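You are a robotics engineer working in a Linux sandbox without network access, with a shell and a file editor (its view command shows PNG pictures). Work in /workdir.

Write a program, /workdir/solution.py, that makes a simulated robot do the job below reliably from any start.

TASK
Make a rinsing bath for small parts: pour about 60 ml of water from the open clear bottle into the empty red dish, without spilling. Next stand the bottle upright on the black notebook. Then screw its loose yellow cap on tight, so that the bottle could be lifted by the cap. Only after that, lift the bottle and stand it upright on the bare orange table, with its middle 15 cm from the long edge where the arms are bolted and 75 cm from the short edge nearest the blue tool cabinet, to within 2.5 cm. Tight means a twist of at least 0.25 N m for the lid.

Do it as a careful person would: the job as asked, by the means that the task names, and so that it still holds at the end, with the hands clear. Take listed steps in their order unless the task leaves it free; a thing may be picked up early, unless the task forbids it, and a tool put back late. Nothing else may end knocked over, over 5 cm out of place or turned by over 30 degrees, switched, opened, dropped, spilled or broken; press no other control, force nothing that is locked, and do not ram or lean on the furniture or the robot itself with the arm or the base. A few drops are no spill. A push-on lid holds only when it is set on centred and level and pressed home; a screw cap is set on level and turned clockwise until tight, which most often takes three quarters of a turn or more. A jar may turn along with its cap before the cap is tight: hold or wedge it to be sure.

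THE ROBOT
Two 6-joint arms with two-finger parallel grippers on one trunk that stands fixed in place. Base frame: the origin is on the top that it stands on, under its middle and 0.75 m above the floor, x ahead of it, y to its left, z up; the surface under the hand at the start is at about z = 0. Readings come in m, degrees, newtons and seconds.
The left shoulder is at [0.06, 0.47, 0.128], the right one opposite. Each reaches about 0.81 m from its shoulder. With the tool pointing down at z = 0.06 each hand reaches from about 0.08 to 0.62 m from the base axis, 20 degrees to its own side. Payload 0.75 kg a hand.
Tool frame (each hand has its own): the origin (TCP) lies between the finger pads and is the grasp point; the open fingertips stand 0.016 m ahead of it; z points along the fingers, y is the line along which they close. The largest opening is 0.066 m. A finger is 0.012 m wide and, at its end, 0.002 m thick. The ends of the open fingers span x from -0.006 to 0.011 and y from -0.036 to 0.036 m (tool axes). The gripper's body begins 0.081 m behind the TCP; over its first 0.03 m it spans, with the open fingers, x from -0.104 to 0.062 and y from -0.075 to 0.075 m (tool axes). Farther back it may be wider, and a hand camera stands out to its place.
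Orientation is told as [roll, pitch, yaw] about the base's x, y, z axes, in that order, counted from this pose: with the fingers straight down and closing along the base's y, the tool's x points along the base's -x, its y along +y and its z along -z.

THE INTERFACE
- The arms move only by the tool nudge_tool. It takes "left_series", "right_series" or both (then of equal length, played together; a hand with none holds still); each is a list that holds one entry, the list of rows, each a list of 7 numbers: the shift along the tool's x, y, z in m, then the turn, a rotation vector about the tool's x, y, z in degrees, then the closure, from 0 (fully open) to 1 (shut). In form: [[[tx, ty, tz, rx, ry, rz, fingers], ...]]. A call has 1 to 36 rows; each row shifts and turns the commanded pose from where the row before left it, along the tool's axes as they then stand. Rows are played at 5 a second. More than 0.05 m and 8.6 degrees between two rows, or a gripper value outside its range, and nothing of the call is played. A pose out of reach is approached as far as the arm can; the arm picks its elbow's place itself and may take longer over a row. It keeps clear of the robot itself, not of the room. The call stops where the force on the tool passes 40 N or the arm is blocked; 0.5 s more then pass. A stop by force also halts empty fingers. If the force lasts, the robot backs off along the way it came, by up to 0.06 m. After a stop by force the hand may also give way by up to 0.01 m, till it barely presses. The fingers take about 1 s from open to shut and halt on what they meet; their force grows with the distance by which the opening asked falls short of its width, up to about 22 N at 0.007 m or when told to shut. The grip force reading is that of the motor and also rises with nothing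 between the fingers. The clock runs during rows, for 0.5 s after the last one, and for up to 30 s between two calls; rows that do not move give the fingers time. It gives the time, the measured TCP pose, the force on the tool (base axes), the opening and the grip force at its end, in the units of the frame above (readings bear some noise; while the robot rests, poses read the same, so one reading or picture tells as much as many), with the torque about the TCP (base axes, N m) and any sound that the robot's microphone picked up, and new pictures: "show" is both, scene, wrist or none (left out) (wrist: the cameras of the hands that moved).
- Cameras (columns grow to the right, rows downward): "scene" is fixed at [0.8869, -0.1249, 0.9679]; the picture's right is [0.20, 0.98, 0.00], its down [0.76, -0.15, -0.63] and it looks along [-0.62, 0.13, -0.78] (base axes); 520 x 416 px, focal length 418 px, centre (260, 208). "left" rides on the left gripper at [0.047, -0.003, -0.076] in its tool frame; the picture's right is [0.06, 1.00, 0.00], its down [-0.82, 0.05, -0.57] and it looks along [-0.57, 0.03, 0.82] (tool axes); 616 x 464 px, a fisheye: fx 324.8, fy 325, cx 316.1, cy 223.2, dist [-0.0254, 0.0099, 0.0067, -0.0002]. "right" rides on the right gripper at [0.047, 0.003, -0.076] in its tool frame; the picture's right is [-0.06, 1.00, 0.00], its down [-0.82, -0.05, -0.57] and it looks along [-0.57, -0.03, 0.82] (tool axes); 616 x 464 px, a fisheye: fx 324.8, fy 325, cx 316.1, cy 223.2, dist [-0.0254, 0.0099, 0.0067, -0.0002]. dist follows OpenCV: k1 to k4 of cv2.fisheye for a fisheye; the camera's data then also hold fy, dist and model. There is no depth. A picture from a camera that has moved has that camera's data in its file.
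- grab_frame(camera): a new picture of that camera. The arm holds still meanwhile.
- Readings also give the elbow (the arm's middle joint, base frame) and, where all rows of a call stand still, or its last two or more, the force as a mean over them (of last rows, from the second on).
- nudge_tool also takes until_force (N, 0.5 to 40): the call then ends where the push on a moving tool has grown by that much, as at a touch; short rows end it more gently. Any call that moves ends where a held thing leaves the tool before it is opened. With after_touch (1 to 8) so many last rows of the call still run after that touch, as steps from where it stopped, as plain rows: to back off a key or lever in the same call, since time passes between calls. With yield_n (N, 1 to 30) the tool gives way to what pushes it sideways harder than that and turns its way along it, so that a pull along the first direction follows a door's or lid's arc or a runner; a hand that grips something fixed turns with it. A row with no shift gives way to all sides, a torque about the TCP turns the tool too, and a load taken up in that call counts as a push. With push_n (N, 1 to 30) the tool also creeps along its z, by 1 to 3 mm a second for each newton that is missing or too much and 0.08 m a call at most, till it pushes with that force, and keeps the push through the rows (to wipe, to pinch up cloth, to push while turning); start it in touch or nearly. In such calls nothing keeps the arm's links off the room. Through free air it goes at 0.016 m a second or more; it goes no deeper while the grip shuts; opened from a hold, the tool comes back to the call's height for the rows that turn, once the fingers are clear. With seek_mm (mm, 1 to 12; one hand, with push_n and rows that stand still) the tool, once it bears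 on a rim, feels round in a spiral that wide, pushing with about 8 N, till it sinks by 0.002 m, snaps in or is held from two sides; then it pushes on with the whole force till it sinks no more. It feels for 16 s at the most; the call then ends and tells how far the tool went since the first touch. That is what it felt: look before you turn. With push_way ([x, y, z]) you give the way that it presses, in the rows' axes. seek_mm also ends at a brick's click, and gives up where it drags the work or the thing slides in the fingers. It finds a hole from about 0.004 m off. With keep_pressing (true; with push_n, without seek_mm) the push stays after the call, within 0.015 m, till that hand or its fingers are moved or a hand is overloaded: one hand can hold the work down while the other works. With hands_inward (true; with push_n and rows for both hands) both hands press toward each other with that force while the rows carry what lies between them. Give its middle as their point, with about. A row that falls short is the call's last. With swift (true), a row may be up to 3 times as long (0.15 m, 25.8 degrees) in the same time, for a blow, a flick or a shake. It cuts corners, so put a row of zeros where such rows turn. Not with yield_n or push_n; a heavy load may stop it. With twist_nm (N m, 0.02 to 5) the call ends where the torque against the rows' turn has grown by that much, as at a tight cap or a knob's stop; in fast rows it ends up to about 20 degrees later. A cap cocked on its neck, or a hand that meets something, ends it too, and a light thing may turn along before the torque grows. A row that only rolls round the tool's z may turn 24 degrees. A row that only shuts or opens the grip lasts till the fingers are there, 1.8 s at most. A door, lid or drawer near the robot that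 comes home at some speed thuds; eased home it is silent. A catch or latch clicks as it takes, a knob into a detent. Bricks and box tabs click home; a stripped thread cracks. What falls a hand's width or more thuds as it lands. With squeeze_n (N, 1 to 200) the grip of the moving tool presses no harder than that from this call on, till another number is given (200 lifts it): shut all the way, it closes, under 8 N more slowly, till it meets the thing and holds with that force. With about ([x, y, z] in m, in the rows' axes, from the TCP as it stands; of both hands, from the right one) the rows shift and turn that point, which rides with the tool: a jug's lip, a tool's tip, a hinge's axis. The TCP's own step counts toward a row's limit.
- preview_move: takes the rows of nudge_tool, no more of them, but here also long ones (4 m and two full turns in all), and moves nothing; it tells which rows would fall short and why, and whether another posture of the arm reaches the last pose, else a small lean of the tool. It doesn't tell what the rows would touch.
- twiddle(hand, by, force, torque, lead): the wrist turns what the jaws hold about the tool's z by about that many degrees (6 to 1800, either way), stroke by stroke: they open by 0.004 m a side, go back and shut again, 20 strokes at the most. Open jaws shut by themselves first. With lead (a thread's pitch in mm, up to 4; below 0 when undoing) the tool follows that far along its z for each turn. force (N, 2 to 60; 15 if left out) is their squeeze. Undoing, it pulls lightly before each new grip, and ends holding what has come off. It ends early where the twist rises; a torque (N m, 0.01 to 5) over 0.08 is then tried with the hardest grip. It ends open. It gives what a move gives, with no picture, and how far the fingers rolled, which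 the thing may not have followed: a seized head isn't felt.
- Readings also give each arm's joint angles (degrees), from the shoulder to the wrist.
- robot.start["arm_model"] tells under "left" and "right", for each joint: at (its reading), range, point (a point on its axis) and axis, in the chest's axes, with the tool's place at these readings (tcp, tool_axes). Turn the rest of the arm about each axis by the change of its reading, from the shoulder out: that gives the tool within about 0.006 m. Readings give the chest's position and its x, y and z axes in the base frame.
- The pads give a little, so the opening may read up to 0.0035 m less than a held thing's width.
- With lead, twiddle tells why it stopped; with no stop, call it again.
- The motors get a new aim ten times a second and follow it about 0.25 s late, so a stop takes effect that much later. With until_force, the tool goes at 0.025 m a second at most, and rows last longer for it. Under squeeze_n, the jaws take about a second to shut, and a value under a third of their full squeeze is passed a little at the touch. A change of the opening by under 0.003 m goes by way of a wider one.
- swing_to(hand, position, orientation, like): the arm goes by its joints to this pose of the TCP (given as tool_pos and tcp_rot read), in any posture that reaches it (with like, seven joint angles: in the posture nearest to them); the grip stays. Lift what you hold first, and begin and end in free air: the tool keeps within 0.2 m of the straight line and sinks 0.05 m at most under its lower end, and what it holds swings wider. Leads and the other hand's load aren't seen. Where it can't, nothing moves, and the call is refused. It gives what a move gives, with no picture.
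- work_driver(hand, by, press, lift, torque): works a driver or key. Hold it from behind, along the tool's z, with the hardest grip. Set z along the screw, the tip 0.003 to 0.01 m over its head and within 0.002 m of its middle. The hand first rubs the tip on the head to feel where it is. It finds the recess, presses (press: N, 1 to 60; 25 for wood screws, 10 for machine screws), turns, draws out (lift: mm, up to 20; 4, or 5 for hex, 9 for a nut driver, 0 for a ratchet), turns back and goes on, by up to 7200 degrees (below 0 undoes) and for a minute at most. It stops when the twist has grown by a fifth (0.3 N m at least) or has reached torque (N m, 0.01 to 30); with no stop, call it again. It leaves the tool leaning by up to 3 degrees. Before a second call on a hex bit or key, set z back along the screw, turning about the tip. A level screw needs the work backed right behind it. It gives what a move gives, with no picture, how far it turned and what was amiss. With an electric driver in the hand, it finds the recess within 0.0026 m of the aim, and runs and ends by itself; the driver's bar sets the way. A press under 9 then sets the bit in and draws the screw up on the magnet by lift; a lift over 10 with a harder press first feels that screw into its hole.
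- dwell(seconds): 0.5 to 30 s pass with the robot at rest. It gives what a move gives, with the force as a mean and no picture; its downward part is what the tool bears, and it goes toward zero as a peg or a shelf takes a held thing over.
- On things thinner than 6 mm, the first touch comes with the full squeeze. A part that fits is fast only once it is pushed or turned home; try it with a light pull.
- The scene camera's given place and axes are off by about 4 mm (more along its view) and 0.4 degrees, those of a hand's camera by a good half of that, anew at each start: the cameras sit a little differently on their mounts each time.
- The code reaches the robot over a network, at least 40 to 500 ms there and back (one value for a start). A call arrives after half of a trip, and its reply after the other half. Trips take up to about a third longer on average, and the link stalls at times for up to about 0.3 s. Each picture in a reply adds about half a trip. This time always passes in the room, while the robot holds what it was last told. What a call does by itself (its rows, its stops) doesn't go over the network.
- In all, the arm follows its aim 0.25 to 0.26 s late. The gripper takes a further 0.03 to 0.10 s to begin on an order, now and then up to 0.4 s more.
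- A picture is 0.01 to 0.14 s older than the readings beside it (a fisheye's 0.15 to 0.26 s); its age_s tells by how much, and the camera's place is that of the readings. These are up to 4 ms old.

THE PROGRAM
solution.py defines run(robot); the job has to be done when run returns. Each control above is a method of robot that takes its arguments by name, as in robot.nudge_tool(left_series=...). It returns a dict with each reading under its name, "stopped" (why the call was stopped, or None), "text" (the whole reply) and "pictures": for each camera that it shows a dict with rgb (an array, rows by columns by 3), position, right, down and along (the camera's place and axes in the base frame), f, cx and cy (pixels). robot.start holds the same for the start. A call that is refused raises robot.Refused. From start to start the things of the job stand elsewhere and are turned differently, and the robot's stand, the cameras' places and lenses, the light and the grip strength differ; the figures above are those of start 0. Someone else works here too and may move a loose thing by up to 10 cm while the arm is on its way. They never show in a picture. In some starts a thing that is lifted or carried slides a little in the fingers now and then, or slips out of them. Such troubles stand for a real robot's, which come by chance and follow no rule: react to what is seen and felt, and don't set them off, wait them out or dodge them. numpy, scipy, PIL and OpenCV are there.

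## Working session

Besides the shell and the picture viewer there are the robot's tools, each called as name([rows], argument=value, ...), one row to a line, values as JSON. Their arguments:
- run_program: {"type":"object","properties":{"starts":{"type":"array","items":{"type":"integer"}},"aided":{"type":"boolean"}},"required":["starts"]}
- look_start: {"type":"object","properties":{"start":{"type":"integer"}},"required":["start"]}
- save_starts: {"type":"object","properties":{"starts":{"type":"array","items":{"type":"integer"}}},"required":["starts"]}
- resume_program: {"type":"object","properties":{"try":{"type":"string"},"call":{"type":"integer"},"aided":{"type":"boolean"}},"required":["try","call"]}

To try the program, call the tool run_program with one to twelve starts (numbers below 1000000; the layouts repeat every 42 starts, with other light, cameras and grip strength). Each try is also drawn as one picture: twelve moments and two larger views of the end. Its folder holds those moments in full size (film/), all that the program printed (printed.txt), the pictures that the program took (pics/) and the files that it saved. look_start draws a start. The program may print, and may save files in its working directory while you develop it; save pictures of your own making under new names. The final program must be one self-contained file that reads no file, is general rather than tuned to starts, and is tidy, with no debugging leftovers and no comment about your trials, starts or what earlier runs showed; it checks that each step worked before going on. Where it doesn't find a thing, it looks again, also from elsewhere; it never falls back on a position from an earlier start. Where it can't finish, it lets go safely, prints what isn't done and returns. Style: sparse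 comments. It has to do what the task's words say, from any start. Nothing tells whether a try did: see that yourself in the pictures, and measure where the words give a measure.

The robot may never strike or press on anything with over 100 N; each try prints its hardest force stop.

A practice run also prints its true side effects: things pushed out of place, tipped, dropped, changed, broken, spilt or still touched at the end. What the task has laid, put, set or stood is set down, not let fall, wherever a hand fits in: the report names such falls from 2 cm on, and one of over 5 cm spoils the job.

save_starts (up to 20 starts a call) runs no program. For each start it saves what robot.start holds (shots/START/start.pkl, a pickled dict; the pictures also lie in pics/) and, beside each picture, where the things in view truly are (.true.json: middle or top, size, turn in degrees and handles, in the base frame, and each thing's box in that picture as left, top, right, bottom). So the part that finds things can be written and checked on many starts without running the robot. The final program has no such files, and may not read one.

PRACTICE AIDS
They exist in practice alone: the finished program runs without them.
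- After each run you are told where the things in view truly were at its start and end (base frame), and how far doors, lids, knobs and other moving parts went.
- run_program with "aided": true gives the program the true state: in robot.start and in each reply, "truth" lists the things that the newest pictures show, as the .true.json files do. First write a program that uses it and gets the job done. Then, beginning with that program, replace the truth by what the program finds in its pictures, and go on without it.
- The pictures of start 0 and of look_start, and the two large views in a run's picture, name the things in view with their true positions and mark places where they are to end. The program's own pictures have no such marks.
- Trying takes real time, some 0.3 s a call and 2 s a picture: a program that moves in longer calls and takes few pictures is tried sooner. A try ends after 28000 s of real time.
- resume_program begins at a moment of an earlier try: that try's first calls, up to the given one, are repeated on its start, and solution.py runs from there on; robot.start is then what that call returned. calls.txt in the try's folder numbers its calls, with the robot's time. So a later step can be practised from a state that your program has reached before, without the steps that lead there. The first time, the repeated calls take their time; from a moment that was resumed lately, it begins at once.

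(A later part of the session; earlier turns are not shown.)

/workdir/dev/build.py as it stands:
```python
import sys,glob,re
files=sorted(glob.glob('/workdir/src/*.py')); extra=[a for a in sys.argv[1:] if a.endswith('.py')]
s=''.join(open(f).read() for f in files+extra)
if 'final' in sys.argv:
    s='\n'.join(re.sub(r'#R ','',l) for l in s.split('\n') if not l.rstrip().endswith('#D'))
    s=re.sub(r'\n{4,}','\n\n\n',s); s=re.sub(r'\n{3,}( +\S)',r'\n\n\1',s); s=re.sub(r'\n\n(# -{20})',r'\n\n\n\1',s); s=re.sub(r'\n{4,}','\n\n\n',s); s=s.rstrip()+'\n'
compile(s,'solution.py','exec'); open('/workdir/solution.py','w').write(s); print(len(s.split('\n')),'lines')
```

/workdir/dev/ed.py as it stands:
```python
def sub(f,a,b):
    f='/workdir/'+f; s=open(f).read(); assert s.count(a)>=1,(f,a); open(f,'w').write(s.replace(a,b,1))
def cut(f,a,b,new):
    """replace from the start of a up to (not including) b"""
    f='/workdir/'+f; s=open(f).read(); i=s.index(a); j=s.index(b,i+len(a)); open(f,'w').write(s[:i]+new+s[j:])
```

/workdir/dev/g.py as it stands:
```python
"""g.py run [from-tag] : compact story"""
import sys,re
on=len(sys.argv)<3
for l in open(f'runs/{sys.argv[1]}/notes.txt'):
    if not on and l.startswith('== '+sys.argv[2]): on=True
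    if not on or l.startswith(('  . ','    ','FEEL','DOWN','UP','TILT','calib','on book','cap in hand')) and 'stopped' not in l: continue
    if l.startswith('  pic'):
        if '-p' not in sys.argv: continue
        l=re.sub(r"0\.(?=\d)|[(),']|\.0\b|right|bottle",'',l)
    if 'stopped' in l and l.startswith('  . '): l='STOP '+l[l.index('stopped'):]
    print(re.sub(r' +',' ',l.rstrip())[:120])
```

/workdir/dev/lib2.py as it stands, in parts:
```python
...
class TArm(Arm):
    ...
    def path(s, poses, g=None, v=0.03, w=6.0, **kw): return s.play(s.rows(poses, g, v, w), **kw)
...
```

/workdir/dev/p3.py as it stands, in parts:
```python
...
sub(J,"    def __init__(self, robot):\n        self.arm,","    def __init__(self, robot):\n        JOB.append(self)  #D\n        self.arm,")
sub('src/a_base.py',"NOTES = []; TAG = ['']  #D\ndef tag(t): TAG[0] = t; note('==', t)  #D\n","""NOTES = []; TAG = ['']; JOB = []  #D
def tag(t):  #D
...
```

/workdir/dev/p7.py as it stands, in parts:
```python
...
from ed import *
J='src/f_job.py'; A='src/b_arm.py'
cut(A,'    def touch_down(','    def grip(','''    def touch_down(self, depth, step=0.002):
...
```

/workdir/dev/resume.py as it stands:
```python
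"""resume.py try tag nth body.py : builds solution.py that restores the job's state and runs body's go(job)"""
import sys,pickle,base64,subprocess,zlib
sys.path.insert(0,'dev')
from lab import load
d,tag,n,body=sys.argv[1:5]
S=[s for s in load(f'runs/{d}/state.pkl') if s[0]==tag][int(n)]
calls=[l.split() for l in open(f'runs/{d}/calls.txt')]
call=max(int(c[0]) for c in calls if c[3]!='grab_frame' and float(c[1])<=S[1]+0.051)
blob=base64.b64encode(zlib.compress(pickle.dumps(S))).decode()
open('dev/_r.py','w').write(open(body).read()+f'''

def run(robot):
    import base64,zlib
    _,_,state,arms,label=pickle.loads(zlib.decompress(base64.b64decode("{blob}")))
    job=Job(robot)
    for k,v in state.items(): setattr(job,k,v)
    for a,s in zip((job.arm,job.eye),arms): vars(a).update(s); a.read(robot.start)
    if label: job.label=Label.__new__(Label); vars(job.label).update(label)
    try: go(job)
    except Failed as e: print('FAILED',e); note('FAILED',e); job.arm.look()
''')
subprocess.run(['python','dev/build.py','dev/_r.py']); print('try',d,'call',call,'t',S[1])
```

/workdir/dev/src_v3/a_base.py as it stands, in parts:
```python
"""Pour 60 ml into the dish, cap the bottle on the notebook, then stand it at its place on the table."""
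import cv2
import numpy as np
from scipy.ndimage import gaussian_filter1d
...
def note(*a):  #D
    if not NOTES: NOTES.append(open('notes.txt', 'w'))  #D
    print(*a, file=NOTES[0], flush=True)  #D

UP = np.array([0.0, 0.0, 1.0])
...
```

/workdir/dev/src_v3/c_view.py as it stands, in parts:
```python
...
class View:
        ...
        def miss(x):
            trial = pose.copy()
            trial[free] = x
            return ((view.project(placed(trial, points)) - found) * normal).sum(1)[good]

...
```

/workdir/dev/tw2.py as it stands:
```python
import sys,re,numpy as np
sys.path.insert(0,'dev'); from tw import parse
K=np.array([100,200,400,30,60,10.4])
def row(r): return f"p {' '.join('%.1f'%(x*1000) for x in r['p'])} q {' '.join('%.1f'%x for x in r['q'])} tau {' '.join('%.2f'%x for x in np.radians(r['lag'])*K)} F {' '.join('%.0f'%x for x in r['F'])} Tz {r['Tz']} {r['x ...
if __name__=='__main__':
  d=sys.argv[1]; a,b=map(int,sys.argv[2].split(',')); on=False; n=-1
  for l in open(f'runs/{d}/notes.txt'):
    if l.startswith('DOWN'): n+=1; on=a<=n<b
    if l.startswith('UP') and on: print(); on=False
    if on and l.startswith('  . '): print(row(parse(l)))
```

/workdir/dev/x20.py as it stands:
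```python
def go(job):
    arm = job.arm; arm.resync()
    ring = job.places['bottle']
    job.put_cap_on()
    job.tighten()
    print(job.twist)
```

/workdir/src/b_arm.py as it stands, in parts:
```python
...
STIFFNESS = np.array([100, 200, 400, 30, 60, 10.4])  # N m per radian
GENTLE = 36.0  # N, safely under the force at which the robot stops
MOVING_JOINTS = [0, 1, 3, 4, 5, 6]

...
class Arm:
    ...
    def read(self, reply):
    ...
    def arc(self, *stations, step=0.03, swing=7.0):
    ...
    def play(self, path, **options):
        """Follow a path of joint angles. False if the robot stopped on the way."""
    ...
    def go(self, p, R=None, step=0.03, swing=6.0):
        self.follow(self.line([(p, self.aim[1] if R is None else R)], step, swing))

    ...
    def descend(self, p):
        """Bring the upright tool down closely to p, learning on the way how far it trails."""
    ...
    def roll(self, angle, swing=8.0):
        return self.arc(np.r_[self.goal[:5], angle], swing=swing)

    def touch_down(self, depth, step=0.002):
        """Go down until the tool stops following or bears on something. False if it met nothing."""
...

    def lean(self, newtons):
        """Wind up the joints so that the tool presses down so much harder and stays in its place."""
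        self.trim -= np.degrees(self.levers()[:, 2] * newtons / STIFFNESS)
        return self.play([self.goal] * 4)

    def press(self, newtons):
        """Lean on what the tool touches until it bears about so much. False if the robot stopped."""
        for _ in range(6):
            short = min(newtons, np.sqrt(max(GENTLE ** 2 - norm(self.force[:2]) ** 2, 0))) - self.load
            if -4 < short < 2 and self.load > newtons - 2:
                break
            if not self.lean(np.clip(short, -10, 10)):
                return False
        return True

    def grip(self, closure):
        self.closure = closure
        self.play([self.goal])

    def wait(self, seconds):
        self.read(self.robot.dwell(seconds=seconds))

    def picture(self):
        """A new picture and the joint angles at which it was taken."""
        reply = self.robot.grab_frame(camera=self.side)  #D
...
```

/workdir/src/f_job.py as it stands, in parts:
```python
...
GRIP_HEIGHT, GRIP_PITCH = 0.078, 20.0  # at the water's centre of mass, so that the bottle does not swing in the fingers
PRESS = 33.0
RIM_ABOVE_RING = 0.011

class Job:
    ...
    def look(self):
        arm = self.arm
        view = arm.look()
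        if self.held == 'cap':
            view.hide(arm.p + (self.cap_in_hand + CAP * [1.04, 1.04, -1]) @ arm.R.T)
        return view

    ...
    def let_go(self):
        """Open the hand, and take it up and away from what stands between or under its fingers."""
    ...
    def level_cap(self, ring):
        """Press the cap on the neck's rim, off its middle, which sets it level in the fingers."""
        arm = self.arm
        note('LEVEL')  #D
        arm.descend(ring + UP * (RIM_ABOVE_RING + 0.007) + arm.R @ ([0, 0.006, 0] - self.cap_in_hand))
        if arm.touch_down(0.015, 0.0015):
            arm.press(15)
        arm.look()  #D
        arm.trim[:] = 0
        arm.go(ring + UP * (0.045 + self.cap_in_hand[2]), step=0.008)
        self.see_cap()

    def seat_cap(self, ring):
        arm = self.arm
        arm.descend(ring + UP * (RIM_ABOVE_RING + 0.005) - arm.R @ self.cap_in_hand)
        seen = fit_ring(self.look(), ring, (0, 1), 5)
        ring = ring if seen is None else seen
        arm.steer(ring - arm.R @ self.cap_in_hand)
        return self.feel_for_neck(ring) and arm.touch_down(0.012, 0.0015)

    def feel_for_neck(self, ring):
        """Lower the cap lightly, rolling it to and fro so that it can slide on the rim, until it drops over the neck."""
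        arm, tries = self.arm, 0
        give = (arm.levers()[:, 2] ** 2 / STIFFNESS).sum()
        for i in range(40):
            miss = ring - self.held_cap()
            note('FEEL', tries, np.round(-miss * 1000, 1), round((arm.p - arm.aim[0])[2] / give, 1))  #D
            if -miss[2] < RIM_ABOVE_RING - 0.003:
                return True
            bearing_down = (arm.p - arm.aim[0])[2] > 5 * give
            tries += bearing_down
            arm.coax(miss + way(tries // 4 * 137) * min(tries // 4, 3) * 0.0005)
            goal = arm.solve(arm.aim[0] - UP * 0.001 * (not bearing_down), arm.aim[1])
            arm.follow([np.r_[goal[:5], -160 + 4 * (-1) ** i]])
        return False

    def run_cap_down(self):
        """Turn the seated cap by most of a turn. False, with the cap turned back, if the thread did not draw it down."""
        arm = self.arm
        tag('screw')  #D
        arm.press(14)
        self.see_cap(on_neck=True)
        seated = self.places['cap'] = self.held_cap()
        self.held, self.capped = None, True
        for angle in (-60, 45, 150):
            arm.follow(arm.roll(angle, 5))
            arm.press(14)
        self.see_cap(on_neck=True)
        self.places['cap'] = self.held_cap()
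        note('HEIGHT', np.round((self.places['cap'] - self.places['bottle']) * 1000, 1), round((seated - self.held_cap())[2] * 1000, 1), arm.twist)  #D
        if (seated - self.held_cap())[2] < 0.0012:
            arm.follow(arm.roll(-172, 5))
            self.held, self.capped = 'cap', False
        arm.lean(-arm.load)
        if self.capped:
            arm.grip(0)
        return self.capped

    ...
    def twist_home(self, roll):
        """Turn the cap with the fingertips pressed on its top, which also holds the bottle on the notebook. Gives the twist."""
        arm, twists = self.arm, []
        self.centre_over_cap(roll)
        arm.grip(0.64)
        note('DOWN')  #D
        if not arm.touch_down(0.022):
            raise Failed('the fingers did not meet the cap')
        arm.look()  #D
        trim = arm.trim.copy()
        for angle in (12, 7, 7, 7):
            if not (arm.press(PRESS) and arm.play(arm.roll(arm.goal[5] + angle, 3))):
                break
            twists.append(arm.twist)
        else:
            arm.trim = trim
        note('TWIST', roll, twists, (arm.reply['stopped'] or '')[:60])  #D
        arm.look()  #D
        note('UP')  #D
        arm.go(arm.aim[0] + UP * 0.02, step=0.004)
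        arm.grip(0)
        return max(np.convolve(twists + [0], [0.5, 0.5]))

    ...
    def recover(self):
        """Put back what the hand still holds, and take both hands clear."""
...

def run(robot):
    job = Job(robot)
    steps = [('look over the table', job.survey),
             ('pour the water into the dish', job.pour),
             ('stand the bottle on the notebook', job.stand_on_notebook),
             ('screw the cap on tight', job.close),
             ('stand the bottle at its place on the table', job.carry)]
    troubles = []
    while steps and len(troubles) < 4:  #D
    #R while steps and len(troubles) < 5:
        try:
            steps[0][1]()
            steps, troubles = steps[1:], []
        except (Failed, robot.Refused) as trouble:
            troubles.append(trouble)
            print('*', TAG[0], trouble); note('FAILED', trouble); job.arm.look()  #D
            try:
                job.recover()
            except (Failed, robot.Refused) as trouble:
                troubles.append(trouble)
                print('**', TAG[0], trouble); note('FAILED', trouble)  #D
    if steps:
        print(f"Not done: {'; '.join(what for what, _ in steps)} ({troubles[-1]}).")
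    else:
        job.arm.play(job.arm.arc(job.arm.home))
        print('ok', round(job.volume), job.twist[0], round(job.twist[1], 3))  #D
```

```bash
cd /workdir; python dev/g.py 036_start12 | head -80; python dev/tw2.py 036_start12 0,2
```

```text
== seat cap
SEE CAP [-1.7 1.2 21.5]
pinpoint [ 0.4512 -0.303 0.2189 0.0001 0.0001] [0.0001]
== on neck
SEE CAP [-1.4 1. 21.7]
LEVEL
SEE CAP [-1.5 1. 21.7]
SEE CAP [-0.8 0.9 22.3]
pinpoint [ 0.4486 -0.3017 0.2243 -0.0013 0.0001] [0.0006]
== on neck
SEE CAP [-3.8 1.1 23. ]
LEVEL
SEE CAP [-3.7 1.1 22.9]
== screw
SEE CAP [-2.7 1.4 21.8]
SEE CAP [-2.3 1.9 22.5]
HEIGHT [-0.3 -1.9 1.3] 4.3 -0.02
== tighten
TWIST -18 [0.1, 0.04, 0.07, 0.1]
STOP stopped in row 5 (right hand): the force on the tool passed its limit at 40 N (the readings are from after the stop
TWIST 20 [] stopped in row 5 (right hand): the force on the tool passed
STOP stopped in row 3 (right hand): the force on the tool passed its limit at 42 N (the readings are from after the stop
TWIST -55 [0.05, 0.09] stopped in row 3 (right hand): the force on the tool passed
STOP stopped in row 3 (right hand): the force on the tool passed its limit at 40 N (the readings are from after the stop
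TWIST -18 [] stopped in row 3 (right hand): the force on the tool passed
STOP stopped in row 4 (right hand): the force on the tool passed its limit at 40 N (the readings are from after the stop
TWIST 60 [] stopped in row 4 (right hand): the force on the tool passed
STOP stopped in row 4 (right hand): the force on the tool passed its limit at 40 N (the readings are from after the stop
TWIST -100 [] stopped in row 4 (right hand): the force on the tool passed
FAILED the cap is not tight
p 449.0 -301.1 260.2 q 23.5 14.0 65.4 -1.7 97.1 -19.3 tau 0.84 -6.42 5.31 0.08 -0.17 0.07 F 21 8 11 Tz 0.04 
p 449.1 -301.0 258.7 q 23.5 14.1 65.7 -1.7 96.9 -19.3 tau 0.79 -6.84 7.12 0.10 -0.41 0.07 F 19 9 11 Tz 0.0 
p 448.4 -301.4 255.3 q 23.5 13.8 66.7 -1.7 96.2 -19.3 tau 0.79 -6.28 3.70 0.12 -0.16 0.07 F 21 9 10 Tz 0.0 
p 448.5 -301.1 254.4 q 23.5 13.6 67.2 -1.7 95.7 -19.2 tau 0.73 -5.76 3.70 0.12 0.01 0.06 F 20 9 11 Tz 0.05 
p 448.2 -301.2 254.4 q 23.5 13.4 67.5 -1.7 95.4 -19.2 tau 0.79 -5.27 4.89 0.08 -0.13 0.06 F 18 6 10 Tz 0.05 
p 448.1 -301.1 254.3 q 23.6 13.4 67.5 -1.8 95.3 -19.2 tau 0.66 -5.38 7.89 0.14 -0.50 0.05 F 15 7 11 Tz 0.05 
p 447.5 -301.5 254.0 q 23.5 13.1 68.0 -1.7 95.1 -19.2 tau 0.73 -0.17 8.17 0.18 -0.10 0.05 F 15 5 19 Tz 0.07 
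p 447.0 -301.7 253.7 q 23.6 13.1 68.1 -1.8 95.1 -19.2 tau 0.70 4.40 10.33 0.25 0.01 0.05 F 14 5 27 Tz 0.08 
p 446.5 -301.6 253.4 q 23.6 13.1 68.2 -1.7 95.1 -19.2 tau 0.68 6.81 11.45 0.26 0.03 0.05 F 0 -1 21 Tz 0.08 
p 446.4 -302.0 253.0 q 23.4 13.0 68.3 -1.5 95.1 -19.2 tau 0.91 11.24 13.89 0.21 0.17 0.05 F 3 1 36 Tz -0.04 
p 445.6 -302.1 252.9 q 23.5 13.1 68.2 -1.6 95.4 -7.4 tau 0.79 11.14 14.10 0.26 -0.10 0.10 F 0 -2 32 Tz 0.1 
p 445.6 -302.1 252.8 q 23.5 13.1 68.2 -1.6 95.4 -0.7 tau 0.82 11.10 14.03 0.24 -0.09 0.15 F 5 1 35 Tz 0.04 
p 445.6 -302.1 252.7 q 23.5 13.0 68.3 -1.6 95.3 6.4 tau 0.79 11.21 13.61 0.25 -0.04 0.14 F 5 1 36 Tz 0.07 
p 445.6 -302.0 252.7 q 23.5 13.1 68.3 -1.5 95.3 13.5 tau 0.82 11.14 13.82 0.23 -0.06 0.10 F 3 0 35 Tz 0.1 

p 447.8 -302.2 261.8 q 23.4 13.5 65.9 -1.6 96.8 18.5 tau 0.59 -6.35 6.28 0.08 -0.67 0.03 F 20 8 10 Tz -0.04 
p 448.2 -302.1 260.5 q 23.4 13.5 66.2 -1.6 96.5 18.5 tau 0.58 -6.53 7.82 0.10 -0.75 0.02 F 18 8 10 Tz 0.01 
p 448.6 -302.0 258.2 q 23.4 13.4 66.7 -1.6 96.0 18.4 tau 0.59 -6.81 8.17 0.09 -0.72 0.04 F 19 8 10 Tz -0.05 
p 448.6 -301.7 256.1 q 23.4 13.5 67.1 -1.6 95.7 18.4 tau 0.56 -7.12 8.87 0.08 -0.83 0.03 F 19 10 10 Tz 0.02 
p 448.6 -301.9 254.3 q 23.4 13.4 67.5 -1.6 95.3 18.4 tau 0.61 -7.09 9.01 0.07 -0.86 0.04 F 19 9 11 Tz -0.03 
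p 447.8 -302.4 254.2 q 23.4 12.9 68.3 -1.6 94.6 18.4 tau 0.61 -5.48 6.98 0.09 -0.61 0.04 F 20 9 12 Tz -0.01 
p 447.6 -302.5 254.2 q 23.4 12.6 68.7 -1.6 94.2 18.4 tau 0.61 -4.71 7.47 0.09 -0.59 0.04 F 18 8 14 Tz -0.02 
p 446.7 -302.9 253.9 q 23.4 12.3 69.2 -1.7 93.9 18.4 tau 0.59 0.70 7.19 0.16 -0.14 0.03 F 15 5 20 Tz 0.01 
p 446.2 -303.0 253.3 q 23.4 12.2 69.4 -1.6 93.9 18.4 tau 0.59 5.24 9.01 0.20 0.06 0.03 F 3 -0 20 Tz -0.01 
p 444.9 -303.4 253.0 q 23.3 12.3 69.4 -1.5 94.3 18.4 tau 0.68 9.39 12.36 0.17 -0.24 0.04 F -6 -3 21 Tz 0.03 
p 444.9 -303.3 252.6 q 23.3 12.3 69.4 -1.5 94.3 18.5 tau 0.66 13.02 14.38 0.22 -0.04 0.02 F 4 -1 38 Tz 0.02 
p 444.4 -303.3 253.9 q 23.4 12.1 69.3 -1.6 94.4 27.2 tau 0.52 13.47 14.94 0.28 -0.17 0.61 F -2 -1 1 Tz -0.04 stopped in row 5 (ri
```

```bash
cd /workdir; for r in 033_start3 033_start10; do echo ---- $r; python dev/tw2.py $r 0,2; done; head -c 1500 runs/036_start12/calls.txt
```

```text
---- 033_start3
p 412.4 -343.7 267.4 q 19.8 3.2 79.5 0.7 98.4 -22.5 tau 0.45 -6.88 10.40 -0.12 -1.06 0.15 F 13 4 8 Tz 0.01 
p 412.1 -343.7 264.3 q 19.8 3.1 80.1 0.7 97.9 -22.5 tau 0.47 -6.91 8.94 -0.15 -0.97 0.16 F 16 5 8 Tz 0.01 
p 412.3 -343.7 263.2 q 19.8 3.1 80.4 0.6 97.6 -22.5 tau 0.40 -7.02 10.47 -0.10 -1.13 0.15 F 15 5 8 Tz 0.02 
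p 412.3 -343.5 260.9 q 19.8 3.1 80.9 0.6 97.2 -22.5 tau 0.37 -7.05 10.12 -0.09 -1.07 0.15 F 15 5 8 Tz 0.01 
p 411.7 -343.3 257.7 q 19.9 3.0 81.6 0.7 96.7 -22.6 tau 0.30 -6.88 8.10 -0.13 -0.95 0.16 F 16 6 7 Tz 0.07 
p 412.0 -342.7 256.5 q 19.9 3.0 81.8 0.6 96.3 -22.5 tau 0.14 -6.95 9.35 -0.09 -0.98 0.15 F 16 5 7 Tz 0.02 
p 412.0 -342.7 256.4 q 20.0 2.8 82.1 0.6 96.0 -22.5 tau 0.12 -6.53 10.82 -0.09 -1.10 0.15 F 14 5 10 Tz 0.04 
p 411.7 -342.8 256.5 q 19.9 2.5 82.5 0.7 95.5 -22.5 tau 0.19 -5.45 10.82 -0.12 -0.99 0.15 F 13 4 10 Tz 0.07 
p 409.6 -344.3 256.0 q 19.9 1.9 83.3 0.5 95.1 10.2 tau 0.19 7.78 13.82 -0.08 -0.63 0.39 F 2 -0 30 Tz 0.33 

p 411.3 -345.0 261.3 q 19.7 3.0 80.8 0.6 97.6 -67.4 tau -0.05 -6.00 6.07 -0.03 -0.49 0.12 F 17 5 8 Tz 0.06 
p 411.5 -345.0 260.4 q 19.7 3.1 81.0 0.6 97.4 -67.4 tau -0.03 -6.21 8.17 -0.03 -0.73 0.12 F 15 5 6 Tz 0.06 
p 411.6 -345.0 258.3 q 19.7 3.0 81.4 0.6 97.0 -67.4 tau -0.03 -6.25 8.10 -0.03 -0.71 0.12 F 15 6 7 Tz -0.04 
p 411.6 -345.1 256.6 q 19.7 2.9 81.9 0.6 96.6 -67.4 tau -0.05 -6.04 7.96 -0.01 -0.67 0.12 F 15 5 8 Tz 0.02 
p 410.8 -345.4 256.6 q 19.7 2.5 82.4 0.6 96.2 -67.4 tau -0.07 -4.85 7.68 0.01 -0.66 0.12 F 15 7 9 Tz 0.01 
p 410.7 -345.5 256.6 q 19.7 2.3 82.7 0.5 95.8 -67.4 tau -0.07 -4.12 8.52 0.02 -0.66 0.12 F 16 4 10 Tz 0.02 
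p 409.2 -345.8 255.9 q 19.7 2.1 83.0 0.5 95.8 -34.7 tau -0.12 7.47 15.08 -0.04 -0.81 0.37 F 3 1 31 Tz 0.36 

---- 033_start10
p 403.2 -311.9 263.9 q 24.6 3.6 79.2 3.3 98.5 -20.7 tau -0.65 -3.87 4.54 0.22 -0.79 -0.18 F 13 6 7 Tz 0.04 
p 403.2 -311.9 261.5 q 24.6 3.6 79.7 3.3 98.0 -20.7 tau -0.65 -3.84 3.91 0.23 -0.70 -0.17 F 14 5 6 Tz 0.02 
p 403.1 -311.8 259.6 q 24.6 3.6 80.1 3.2 97.8 -20.7 tau -0.70 -4.05 4.54 0.25 -0.84 -0.18 F 13 6 7 Tz 0.06 
p 403.2 -311.7 257.8 q 24.6 3.5 80.5 3.2 97.4 -20.7 tau -0.73 -4.08 4.96 0.25 -0.88 -0.17 F 14 5 6 Tz 0.03 
p 403.2 -311.9 255.2 q 24.6 3.5 81.1 3.2 96.9 -20.7 tau -0.68 -4.01 3.91 0.25 -0.75 -0.17 F 14 6 6 Tz 0.01 
p 403.2 -311.9 254.9 q 24.6 3.3 81.3 3.3 96.6 -20.8 tau -0.65 -3.70 5.31 0.21 -0.86 -0.16 F 13 6 8 Tz 0.05 
p 402.7 -312.1 254.8 q 24.6 3.0 81.8 3.2 96.1 -20.7 tau -0.72 -2.58 5.10 0.25 -0.80 -0.18 F 14 6 10 Tz 0.01 
p 402.7 -312.1 254.8 q 24.6 2.8 82.0 3.2 95.8 -20.7 tau -0.70 -1.92 6.14 0.25 -0.82 -0.17 F 12 5 12 Tz -0.01 
p 402.5 -314.1 254.3 q 24.7 2.5 82.5 2.6 95.5 12.1 tau -0.84 10.16 11.87 0.26 -0.59 0.05 F -5 -4 25 Tz 0.31 

p 403.9 -317.9 262.7 q 23.9 3.5 79.7 2.9 98.6 -66.2 tau -1.08 -4.15 3.70 0.37 -0.66 -0.20 F 14 6 7 Tz 0.01 
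p 404.1 -317.9 261.3 q 23.9 3.5 79.9 2.9 98.3 -66.2 tau -1.06 -4.36 4.96 0.37 -0.80 -0.19 F 14 5 7 Tz 0.06 
p 404.3 -317.7 259.4 q 23.9 3.5 80.3 2.9 97.9 -66.2 tau -1.10 -4.47 5.45 0.37 -0.83 -0.19 F 14 6 8 Tz 0.05 
p 404.1 -317.8 257.6 q 23.9 3.4 80.7 2.9 97.6 -66.2 tau -1.10 -4.36 5.38 0.37 -0.86 -0.19 F 14 5 7 Tz 0.02 
p 404.5 -317.5 256.3 q 23.9 3.4 81.0 2.9 97.2 -66.2 tau -1.17 -4.50 6.77 0.40 -0.91 -0.19 F 13 6 7 Tz 0.01 
p 404.9 -317.3 254.7 q 23.9 3.3 81.3 2.9 96.8 -66.2 tau -1.12 -4.54 7.33 0.37 -0.86 -0.19 F 12 5 7 Tz -0.02 
p 404.3 -317.8 254.7 q 23.9 3.0 81.8 2.9 96.4 -66.3 tau -1.08 -3.39 7.19 0.39 -0.85 -0.18 F 12 5 10 Tz -0.01 
p 404.1 -318.0 254.8 q 23.8 2.7 82.1 3.0 96.0 -66.3 tau -0.99 -2.44 7.54 0.36 -0.82 -0.17 F 12 6 11 Tz 0.02 
p 403.4 -321.3 254.7 q 23.6 2.3 82.6 2.7 95.9 -33.6 tau -0.54 9.88 13.26 0.19 -0.85 0.06 F -2 -1 3 Tz -0.02 stopped in row 17 (r

1 4.4 s nudge_tool
2 4.6 s grab_frame
3 9.6 s nudge_tool
4 9.8 s grab_frame
5 11.2 s nudge_tool
6 11.4 s grab_frame
7 16.1 s nudge_tool
8 16.3 s grab_frame
9 18.7 s nudge_tool
10 18.9 s grab_frame
11 22.7 s nudge_tool
12 22.9 s grab_frame
13 25.7 s nudge_tool
14 25.9 s grab_frame
15 27.3 s nudge_tool
16 27.5 s grab_frame
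17 34.6 s nudge_tool
18 35.0 s grab_frame
19 36.7 s nudge_tool
20 36.9 s grab_frame
21 38.3 s nudge_tool
22 43.9 s nudge_tool
23 44.0 s grab_frame
24 49.6 s nudge_tool
25 53.3 s nudge_tool
26 53.5 s grab_frame
27 56.6 s nudge_tool
28 58.3 s nudge_tool
29 59.1 s nudge_tool
30 60.0 s nudge_tool
31 60.2 s grab_frame
32 62.2 s nudge_tool
33 63.0 s nudge_tool
34 63.9 s nudge_tool
35 64.1 s grab_frame
36 66.7 s nudge_tool
37 67.6 s nudge_tool
38 70.7 s nudge_tool
39 71.6 s nudge_tool
40 73.3 s nudge_tool
41 73.4 s grab_frame
42 75.4 s nudge_tool
43 75.6 s grab_frame
44 78.3 s nudge_tool
45 78.5 s grab_frame
46 86.8 s nudge_tool
47 89.5 s nudge_tool
48 95.0 s nudge_tool
49 95.1 s grab_frame
50 97.5 s nudge_tool
51 98.5 s nudge_tool
52 100.5 s nudge_tool
53 100.7 s grab_frame
54 101.0 s grab_frame
55 103.6 s nudge_tool
56 107.3 s dwell
57 108.8 s nudge_tool
58 113.5 s dwell
59 113.7 s grab_frame
60 114.0 s grab_frame
61 116.6 s nudge_tool
62 120.3 s dwell
63 121.8 s nudge_tool
64 126.5 s dwell
65 126.7 s grab_frame
66 127.2 s grab_frame
67 129.8 s nudge_tool
68 133.5 s dwell
69 135.0 s nudge_tool
70 139.7 s dwell
71 139.8 s grab_frame
72 140.2 s grab_frame
73 142.9 s
```

```bash
cd /workdir; for r in runs/02[3-9]_* runs/03*; do [ -f $r/notes.txt ] && grep -q "on neck" $r/notes.txt && { echo "-- $r"; awk '/^== seat cap/{on=1} /^== tighten/{on=0} on && /^(pinpoint|HEIGHT|SEE CAP|LEVEL)/{if(f){print f; f=""}; print} on && /^FEEL/{f=$0}' $r/notes.txt | tr -s ' ' | tr '\n' ';' | sed 's/SEE CAP/C/g; s/pinpoint/PP/g'; echo; }; done
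```

```text
-- runs/036_start12
C [-1.7 1.2 21.5];PP [ 0.4512 -0.303 0.2189 0.0001 0.0001] [0.0001];C [-1.4 1. 21.7];LEVEL;C [-1.5 1. 21.7];FEEL 25 [1. 0.2 8.9] 5.7;C [-0.8 0.9 22.3];PP [ 0.4486 -0.3017 0.2243 -0.0013 0.0001] [0.0006];C [-3.8 1.1 23. ];LEVEL;C [-3.7 1.1 22.9];FEEL 0 [-0.2 0.5 7.8] -2.7;C [-2.7 1.4 21.8];C [-2.3 1.9 22.5];HEIGHT [-0.3 -1.9 1.3] 4.3 -0.02;
```

```bash
cd /workdir; ls runs; grep -c . runs/033_start3/notes.txt; grep -n "^==" runs/033_start3/notes.txt | tr '\n' ' '; for r in runs/0[23]*; do [ -f $r/notes.txt ] && grep -q "^FEEL" $r/notes.txt && { echo "-- $r"; awk '/^pinpoint/{pp=$0} /^FEEL/{if(pp){print pp; pp=""}; f=$0} /^(HEIGHT|SEE CAP|LEVEL)/{if(f){print f; f=""}; if($1=="HEIGHT")print}' $r/notes.txt | tr -s ' ' | tr '\n' ';' | sed 's/SEE CAP/C/g; s/pinpoint/PP/g'; echo; }; done
```

```text
002_start1
005_start0
006_start0
006_start42
006_start84
007_start16
007_start2
007_start38
008_start0
009_start0
010_start0
011_start0
012_start0
013_start0
014_start0
015_start0
016_start0
017_start0
018_start0
019_start0
020_start0
021_start1
021_start13
021_start20
021_start28
021_start33
021_start37
021_start4
021_start7
022_start0
022_start13
022_start5
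023_start0
023_start5
024_start0
024_start1
024_start7
025_start0
025_start13
025_start5
025_start7
026_start7
027_start0
027_start13
027_start5
027_start7
028_start13
029_start13
030_start0
030_start13
030_start3
030_start6
031_start3
032_start0
033_start10
033_start11
033_start12
033_start3
033_start8
033_start9
034_start9
035_start9
036_start12
tmp
727
1:== survey 131:== locate notebook 136:== locate dish 141:== sight 151:== locate bottle 156:== take bottle 179:== pour 267:== notebook 298:== locate notebook 303:== locate bottle 310:== locate cap 315:== take cap 377:== seat cap 441:== screw 454:== tighten 663:== locate cap 669:== take bottle 694:== carry 721:== locate cap -- runs/027_start0
PP [ 0.4482 -0.3163 0.2189 0.0004 -0.0001] [0.0002];FEEL 0 [0.5 0.3 7.5] 1.3;HEIGHT [-0.9 0.8 6.9];HEIGHT [-2.2 -0.9 3.7];
-- runs/027_start13
PP [ 0.437 -0.3732 0.2183 -0. 0.0002] [0.0002];FEEL 0 [-0.9 -0.4 6.8] 1.7;HEIGHT [-0.4 -0.4 6.4];HEIGHT [-2.3 -1.5 3. ];
-- runs/027_start5
PP [ 0.4682 -0.2665 0.2205 0. 0.0002] [0.];FEEL 0 [ 0.6 -0.7 7.9] -0.1;HEIGHT [-0.1 -1.5 6.5];HEIGHT [-2.5 -2.1 3.7];
-- runs/027_start7
PP [ 0.4754 -0.4162 0.2228 -0. -0.0002] [0.0003];FEEL 0 [-0. 0.1 7.8] 1.8;HEIGHT [-0.2 -0.7 5.3];HEIGHT [-0.6 -0.4 2.7];
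-- runs/030_start0
PP [ 0.4511 -0.3192 0.2202 -0.0002 -0. ] [0.0001];FEEL 0 [-0.3 -0.3 7. ] 0.9;HEIGHT [-0.4 0.9 5.4];HEIGHT [-3.1 0.1 1.9];
-- runs/030_start3
PP [ 0.4167 -0.3453 0.2184 0.0001 -0.0004] [0.0002];FEEL 0 [-0.6 -0.3 7.1] -2.0;HEIGHT [-1. 0.3 6.1];HEIGHT [-2.1 0.2 3.2];
-- runs/030_start6
PP [ 0.4754 -0.4155 0.2244 0.0002 0. ] [0.0001];FEEL 0 [0.5 0.6 7.6] 2.3;HEIGHT [-0.4 -0.4 7.1];HEIGHT [-1. -0.7 4.1];
-- runs/033_start10
PP [ 0.4074 -0.3107 0.2182 0.0001 -0.0001] [0.0003];FEEL 0 [-0.4 0.2 7.9] 3.2;HEIGHT [-1. -0.2 7.9];HEIGHT [-0. 0.8 7.2] 4.2 0.18;
-- runs/033_start11
PP [ 0.444 -0.2527 0.2209 0.0004 -0.0002] [0.0003];FEEL 0 [-0.5 -0.1 6.8] 0.7;HEIGHT [-1.2 -0.9 6.8];HEIGHT [-1.7 1.1 5.9] 5.1 0.18;
-- runs/033_start12
PP [ 0.4516 -0.303 0.2208 -0.0001 -0. ] [0.0003];FEEL 0 [0.1 0.5 7.9] -0.8;HEIGHT [-1.1 -0.3 4.3];HEIGHT [ 3.9 -0.4 11.6] -7.2 0.05;
-- runs/033_start3
PP [ 0.4163 -0.3445 0.2184 0.0001 -0.0001] [0.0002];FEEL 0 [-0.3 1.3 7.9] 2.1;HEIGHT [-0.9 0.1 6.6];HEIGHT [-1.1 3.6 5.9] 5.1 0.11;
-- runs/033_start9
PP [ 0.4399 -0.3451 0.2235 -0.0007 0.0001] [0.0004];FEEL 27 [-0.7 2.3 10.2] 6.0;FEEL 0 [ 1.9 -0.1 7.5] 1.4;HEIGHT [-1.3 -0.2 2.1];HEIGHT [0.8 1.4 1.8] 4.6 0.31;
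-- runs/036_start12
PP [ 0.4512 -0.303 0.2189 0.0001 0.0001] [0.0001];FEEL 25 [1. 0.2 8.9] 5.7;PP [ 0.4486 -0.3017 0.2243 -0.0013 0.0001] [0.0006];FEEL 0 [-0.2 0.5 7.8] -2.7;HEIGHT [-0.3 -1.9 1.3] 4.3 -0.02;
```

```bash
cd /workdir; cp -r src dev/src_v4; cat > dev/e30.py <<'EOF'
import sys; sys.path.insert(0,'dev')
from ed import *
cut('src/b_arm.py','    def lean(self','    def grip(self','''    def press(self, newtons):
        """Wind up the shoulder and the elbow until the tool bears about so much in its place. False if the robot stopped."""
        for _ in range(7):
            levers = self.levers()[1:3] - self.levers()[4]
            # Friction makes the shoulder read too much and the elbow too little.
            short = newtons + np.array([3, -3]) - levers @ self.force / levers[:, 2]
            note('    short', short.round(1))  #D
            if np.all(np.abs(short) < [2, 5]):
                break
            self.trim[1:3] -= np.degrees(levers[:, 2] * np.clip(short * [0.9, 0.5], -12, 12) / STIFFNESS[1:3])
            if not self.play([self.goal] * 4):
                return False
        return True

    def ease(self):
        self.trim[1:3] = 0
        self.play([self.goal] * 2)

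''')
sub('src/b_arm.py',"GENTLE = 36.0  # N, safely under the force at which the robot stops\n","")
sub('src/f_job.py','PRESS = 33.0\nRIM_ABOVE_RING = 0.011','PRESS, SNUG = 31.0, 0.16\nRIM_ABOVE_RING = 0.0125')
sub('src/f_job.py',"""        arm.descend(ring + UP * (RIM_ABOVE_RING + 0.005) - arm.R @ self.cap_in_hand)""","""        arm.descend(ring + UP * (RIM_ABOVE_RING + 0.006) - arm.R @ self.cap_in_hand)""")
sub('src/f_job.py',"""            if -miss[2] < RIM_ABOVE_RING - 0.003:""","""            if -miss[2] < RIM_ABOVE_RING - 0.0045 + 0.0003 * min(tries, 5):""")
sub('src/f_job.py',"        arm.lean(-arm.load)\n","        arm.ease()\n")
cut('src/f_job.py','        trim = arm.trim.copy()\n','        note(\'TWIST\'','''        while np.sum(np.array(twists) > SNUG) < 4 and arm.goal[5] < 130:
            angle = 12 if not twists else 7 if twists[-1] > SNUG else 20
            if not (arm.press(PRESS) and arm.play(arm.roll(arm.goal[5] + angle, 3))):
                break
            twists.append(arm.twist)
        arm.ease()
''')
sub('src/f_job.py',"""        arm.trim[:] = 0
        arm.go(ring + UP * (0.045 + self.cap_in_hand[2]), step=0.008)""","""        arm.ease()
        arm.go(ring + UP * (0.045 + self.cap_in_hand[2]), step=0.008)""")
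EOF
python dev/e30.py; python dev/resume.py 033_start12 "seat cap" 0 dev/x20.py
```

```text
1371 lines
try 033_start12 call 176 t 301.7
```

```bash
cd /workdir; grep -n "^==\|FAILED" runs/033_start12/notes.txt | tr '\n' ' '; python dev/resume.py 033_start12 "seat cap" 1 dev/x20.py
```

```text
1:== survey 126:== locate notebook 131:== locate dish 136:== sight 146:== locate bottle 151:== take bottle 175:== pour 262:== notebook 294:== locate notebook 299:== locate bottle 306:== locate cap 311:== take cap 377:== seat cap 396:FAILED a thing under the hand went out of sight 398:== recover 420:== locate notebook 425:== locate bottle 432:== locate cap 437:== take cap 517:== seat cap 570:== screw 583:FAILED the cap does not run down its thread 585:== recover 606:== locate notebook 611:== locate bottle 618:== locate cap 649:FAILED the cap is not to be seen 651:== recover 652:== locate notebook 657:== locate bottle 664:== locate cap 698:FAILED the cap is not to be seen 700:== recover 1371 lines
try 033_start12 call 275 t 418.0
```

```bash
cd /workdir; sed -n 272,280p runs/033_start12/calls.txt; sed -n 514,522p runs/033_start12/notes.txt | cut -c1-200
```

```text
272 413.4 s grab_frame
273 415.0 s nudge_tool
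274 415.2 s grab_frame
275 418.0 s nudge_tool
276 422.9 s nudge_tool
277 423.8 s nudge_tool
278 424.0 s grab_frame
279 424.2 s grab_frame
280 425.4 s nudge_tool
    cap [ 0.0707 -0.2944  0.0259] 0.74 0.94
SEE CAP [-0.3  0.6 21.2]
  . 10 r t 418.0 p [ 0.0676 -0.2903  0.292 ] e [ 3.8 -3.3  8. ] [-0.4 -0.1 -1.2] q [ 87.5 -32.  106.7  -1.6 101.8  -1.5] F [1.3, -8.6, -10.9] Tz 0.02 S [0 0 0] lag [-0.64  0.42 -1.45  0.81  0.52 -0.57
== seat cap
  . 21 r t 422.9 p [ 0.45   -0.2927  0.3077] e [ -0.6 -12.1   4.8] [-0.8  0.6 -2.1] q [ 24.2  18.   50.   -1.2 107.9  77.8] F [-20.6, -8.4, -15.5] Tz 0.07 S [0 0 0] lag [-0.71  0.2  -0.62  0.41  0.38 
  . 1 r t 423.8 p [ 0.4509 -0.3054  0.3119] e [-1.5  0.5  0.6] [-0.3 -0.2  0.3] q [ 22.7  18.3  48.9  -1.2 109.8  78.6] F [-20.6, -8.3, -16.0] Tz 0.08 S [0 0 0] lag [-0.37 -0.13 -0.25 -0.03  0.25  0.0
  pic 69 right ('bottle', [0.466, -0.309, 0.125], 159.0, 0) ('lid', [0.467, -0.312, 0.295], 128.0, 9)
    cap [ 0.4544 -0.3104  0.2847] 0.72 0.75
SEE CAP [-5.8  0.6 27.2]
```

resume_program(try="033_start12", call=277, aided=true)

```text
start 12: the program ran to its end; ended at 554 s after 112 calls; force stops 0; side effects: none; picture: runs/037_start12/film.png
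truly, at the start (base frame, m): water bottle middle [0.118, -0.082, 0.107], turned -144.0 degrees; red parts dish middle [0.298, -0.404, 0.023], turned -91.0 degrees; notebook middle [0.471, -0.307, 0.013], turned -108.0 degrees; table front strip top [0.04, 0.15, 0.0], turned -90.0 degrees; front port wheel middle [0.455, 0.376, 0.144], turned to -0.0 degrees (shut 0.0, open 360.0); mouse cord middle [0.387, 0.45, 0.006]; mouse scroll wheel middle [0.365, 0.244, 0.025], turned to 0.0 degrees (shut 0.0, open 360.0); pliers middle [0.29, -0.678, 0.008], turned -10.0 degrees; rear port wheel middle [0.404, -0.09, 0.178], turned to -0.0 degrees (shut 0.0, open 360.0); pendant reverse key middle [0.306, 0.741, 0.033], slid to -0.0 (shut 0.0, open 0.002); small cutting mat middle [0.49, -0.276, 0.005], turned -89.0 degrees; computer mouse middle [0.357, 0.213, 0.019], turned -106.0 degrees; lid middle [0.08, -0.3, 0.007], turned -90.0 degrees; pendant power knob middle [0.258, 0.764, 0.037], turned to 0.0 degrees (shut 0.0, open 90.0); pendant spin key middle [0.302, 0.77, 0.033], slid to -0.0 (shut 0.0, open 0.002); radio pendant middle [0.327, 0.774, 0.015], turned -82.0 degrees
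truly, at the end (base frame, m): water bottle middle [0.466, -0.307, 0.125], turned 77.0 degrees; red parts dish middle [0.298, -0.404, 0.023], turned -91.0 degrees; notebook middle [0.472, -0.307, 0.013], turned -109.0 degrees; table front strip top [0.04, 0.15, 0.0], turned -90.0 degrees; lid middle [0.466, -0.307, 0.229], turned 27.0 degrees; rear port wheel middle [0.404, -0.09, 0.178], turned to -0.0 degrees (shut 0.0, open 360.0); front port wheel middle [0.455, 0.376, 0.144], turned to -0.0 degrees (shut 0.0, open 360.0); small cutting mat middle [0.49, -0.276, 0.005], turned -89.0 degrees; large cutting mat middle [0.625, -0.259, 0.002], turned -89.0 degrees; mouse cord middle [0.387, 0.45, 0.006]; red wire spool middle [0.617, -0.097, 0.046], turned -90.0 degrees; mouse scroll wheel middle [0.365, 0.244, 0.025], turned to 0.0 degrees (shut 0.0, open 360.0); short cross screwdriver middle [0.696, -0.527, 0.017], turned -2.0 degrees; red stop button middle [0.648, 0.003, 0.422], slid to 0.0 (shut 0.0, open 0.006); battery isolator knob middle [0.8, -0.1, 0.311], turned to 90.0 degrees (shut 0.0, open 90.0); green wire spool middle [0.572, 0.375, 0.056], turned -90.0 degrees
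truly, parts that move: front port wheel turns from 0 (shut) to 360 (open) degrees: -0 at the start, -0 to -0 on the way, -0 at the end; mouse scroll wheel turns from 0 (shut) to 360 (open) degrees: 0 at the start, 0 to 0 on the way, 0 at the end; rear port wheel turns from 0 (shut) to 360 (open) degrees: -0 at the start, -0 to -0 on the way, -0 at the end; pendant reverse key slides from 0 (shut) to 2 (open) mm: -0 at the start, -0 to -0 on the way, -0 at the end; pendant power knob turns from 0 (shut) to 90 (open) degrees: 0 at the start, 0 to 0 on the way, 0 at the end; pendant spin key slides from 0 (shut) to 2 (open) mm: -0 at the start, -0 to -0 on the way, -0 at the end; red stop button slides from 0 (shut) to 6 (open) mm: 0 at the start, 0 to 0 on the way, 0 at the end; battery isolator knob turns from 0 (shut) to 90 (open) degrees: 90 at the start, 90 to 90 on the way, 90 at the end
(-18, np.float64(0.39))
```

```bash
cd /workdir; python dev/g.py 037_start12 -p | head -80; python dev/tw2.py 037_start12 0,2; grep "short" runs/037_start12/notes.txt | tr -s ' ' | tr '\n' ' '
```

```text
p 453.6 -301.5 259.1 q 23.2 14.8 64.5 -1.6 97.1 -19.3 tau 0.35 -6.98 8.59 0.17 -0.65 -0.00 F 21 10 10 Tz -0.04 
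p 453.8 -301.4 257.4 q 23.2 14.8 64.9 -1.6 96.8 -19.4 tau 0.35 -7.19 9.63 0.17 -0.73 0.01 F 20 8 10 Tz 0.0 
p 454.0 -301.4 255.2 q 23.2 14.8 65.4 -1.6 96.3 -19.4 tau 0.37 -7.33 9.70 0.17 -0.71 0.01 F 20 10 10 Tz -0.01 
p 453.7 -301.4 252.9 q 23.2 14.6 66.1 -1.6 95.7 -19.4 tau 0.37 -6.84 7.96 0.15 -0.50 0.01 F 20 10 10 Tz -0.06 
p 453.8 -301.4 252.8 q 23.2 14.4 66.4 -1.6 95.4 -19.4 tau 0.35 -6.53 9.63 0.17 -0.61 0.00 F 20 8 12 Tz -0.02 
p 453.2 -301.7 252.7 q 23.1 14.1 66.8 -1.6 95.1 -19.4 tau 0.42 -5.72 9.98 0.13 -0.70 0.01 F 20 8 14 Tz 0.01 
p 452.7 -301.8 252.5 q 23.2 13.9 67.2 -1.6 94.8 -19.3 tau 0.33 0.14 10.12 0.16 -0.42 -0.00 F 7 2 14 Tz 0.06 
p 452.7 -302.0 252.0 q 23.2 13.9 67.2 -1.7 94.8 -19.3 tau 0.35 5.13 12.29 0.18 -0.44 0.00 F 2 0 21 Tz 0.0 
p 452.5 -302.3 251.5 q 23.1 14.0 67.2 -1.6 95.0 -19.4 tau 0.42 9.95 13.96 0.16 -0.60 0.01 F -9 -5 19 Tz 0.01 
p 452.7 -302.3 251.2 q 23.1 14.0 67.2 -1.6 94.9 -19.4 tau 0.44 12.08 14.94 0.16 -0.56 0.01 F -7 -4 29 Tz -0.03 
p 452.8 -302.3 251.1 q 23.1 14.0 67.2 -1.6 94.8 -8.9 tau 0.45 12.11 14.66 0.17 -0.47 0.28 F -1 -1 36 Tz 0.36 
p 452.7 -302.5 251.2 q 23.1 14.1 67.1 -1.7 95.0 -8.1 tau 0.44 10.68 14.10 0.20 -0.66 0.14 F -3 -1 31 Tz 0.16 
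p 452.8 -302.5 251.2 q 23.1 14.0 67.2 -1.7 94.9 -2.0 tau 0.45 10.82 13.61 0.19 -0.54 0.31 F -9 -4 25 Tz 0.39 
p 452.8 -302.4 251.2 q 23.1 14.1 67.1 -1.7 95.0 5.2 tau 0.45 10.54 14.52 0.18 -0.68 0.27 F -12 -6 22 Tz 0.39 
p 452.7 -302.1 251.2 q 23.2 14.1 67.2 -1.7 94.9 12.1 tau 0.38 10.75 13.96 0.18 -0.58 0.29 F -11 -6 21 Tz 0.36 
p 456.3 -300.3 253.1 q 23.2 14.6 66.0 -1.7 95.1 13.3 tau 0.31 0.28 4.47 0.18 -0.70 0.06 F -18 -7 -10 Tz 0.02 

 short [19.9 2.1]  short [11.1 -0. ]  short [3. 0.2]  short [0.8 0. ]  short [16.8 -0.5]  short [9.5 6.5]  short [1.7 4.9]  short [ 1.8 -10.5]  short [2.7 1. ]  short [-0.4 0.4]  short [ 0.8 -0.2]  short [4.6 2.8]  short [ 0.6 -3.5]  short [36.2 17.7]  short [26.9 16.6]  short [16.4 10.4]  short [5.8 7.2]  short [ 0.5 -0.4]  short [-3.2 -8.6]  short [1.9 0.3]  short [1.8 1.8]  short [1.6 3.6] 
```

```bash
cd /workdir; python dev/g.py 037_start12 "seat" -p | head -80; grep FEEL runs/037_start12/notes.txt | tr -s ' ' | tr '\n' ';'
```

```text
== seat cap
 pic 0 [466 -309 125] 159 0 lid [467 -314 296] 128 9
SEE CAP [-1.7 1.1 21.5]
 pic 1 [466 -309 125] 159 0 lid [467 -314 296] 128 9
 pic 2 [466 -309 125] 159 0 lid [466 -309 272] 129 9
 pic 3 [466 -309 125] 159 0 lid [466 -305 272] -111 12
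 pic 4 [466 -309 125] 159 0 lid [461 -308 273] 9 13
pinpoint [ 0.4513 -0.3028 0.222 -0.0005 0.0001] [0.0003]
== on neck
 pic 5 [466 -309 125] 159 0 lid [461 -308 273] 9 13
SEE CAP [-5.1 0.4 25.2]
LEVEL
 pic 6 [466 -308 125] 159 0 lid [47 -313 239] 9 3
 pic 7 [465 -309 125] 159 0 lid [467 -306 278] 10 3
SEE CAP [-1.7 0.7 21.8]
 pic 8 [465 -309 125] 159 0 lid [466 -308 245] 9 4
== screw
 pic 9 [465 -308 126] 159 1 lid [466 -308 232] 5 1
SEE CAP [-1.1 1. 21.3]
 pic 10 [468 -307 125] 100 0 lid [468 -308 229] 59 0
SEE CAP [-0.6 1.4 20.4]
HEIGHT [3. 0.4 2.4] 2.2 0.12
== tighten
 pic 11 [468 -307 125] 100 0 lid [468 -307 229] 59 0
 pic 12 [468 -307 125] 100 0 lid [468 -307 229] 59 0
 pic 13 [468 -307 125] 100 0 lid [468 -307 229] 59 0
 pic 14 [467 -308 126] 100 0 lid [467 -308 229] 59 0
TWIST -18 [0.36, 0.39, 0.39, 0.36]
 pic 15 [468 -306 126] 77 1 lid [47 -305 23] 27 1
FEEL 0 [-0.4 0. 18.6] 0.0;FEEL 0 [-0.4 -0.3 17.3] -0.2;FEEL 0 [-0.4 -0.1 16.9] 0.3;FEEL 0 [-0.1 0.7 15.9] 0.3;FEEL 0 [ 0.4 0.1 15. ] 0.4;FEEL 0 [-0.1 0.7 15. ] 1.3;FEEL 0 [-0.4 -0.2 13.2] 0.5;FEEL 0 [-0.4 0.4 11.6] 0.1;FEEL 0 [-0. -0.4 11.5] 0.8;FEEL 0 [-0.5 -0.3 11. ] 1.2;FEEL 0 [ 0.2 -0.1 10.9] 2.0;FEEL 0 [ 0.1 -0. 8.7] 1.0;FEEL 0 [ 0.5 -0.8 8.6] 1.7;FEEL 0 [ 0. -0.1 6.6] 0.9;
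```

```bash
cd /workdir; cat > dev/e31.py <<'EOF'
import sys; sys.path.insert(0,'dev')
from ed import *
s=open('src/f_job.py').read()
i=s.index('\n\ndef run(robot)')
s=s[:i]+'''
    def set_down(self):
        """Last resort: lower what the hand holds straight down and let go of it."""
        if self.held and self.arm.width > 0.02:
            self.arm.touch_down(0.35)
        self.let_go()


def run(robot):
    job = Job(robot)
    steps = [('look over the table', job.survey),
             ('pour the water into the dish', job.pour),
             ('stand the bottle on the notebook', job.stand_on_notebook),
             ('screw the cap on tight', job.close),
             ('stand the bottle at its place on the table', job.carry)]
    troubles = []
    while steps and len(troubles) < 6:  #D
    #R while steps and len(troubles) < 8:
        try:
            if troubles:
                job.recover()
            steps[0][1]()
            steps, troubles = steps[1:], []
        except (Failed, robot.Refused) as trouble:
            troubles.append(trouble)
            print('*', TAG[0], trouble); note('FAILED', trouble); job.arm.look()  #D
    if not steps:
        job.arm.play(job.arm.arc(job.arm.home))
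        print('ok', round(job.volume), job.twist[0], round(job.twist[1], 3))  #D
        return
    for release in (job.recover, job.set_down):
        with suppress(Failed, robot.Refused):
            release()
    print(f"Not done: {'; '.join(what for what, _ in steps)} ({troubles[-1]}).")
'''
open('src/f_job.py','w').write(s)
sub('src/a_base.py','import cv2\n','from contextlib import suppress\n\nimport cv2\n')
EOF
python dev/e31.py; python dev/build.py; python -c "import solution"
```

```text
1362 lines
```

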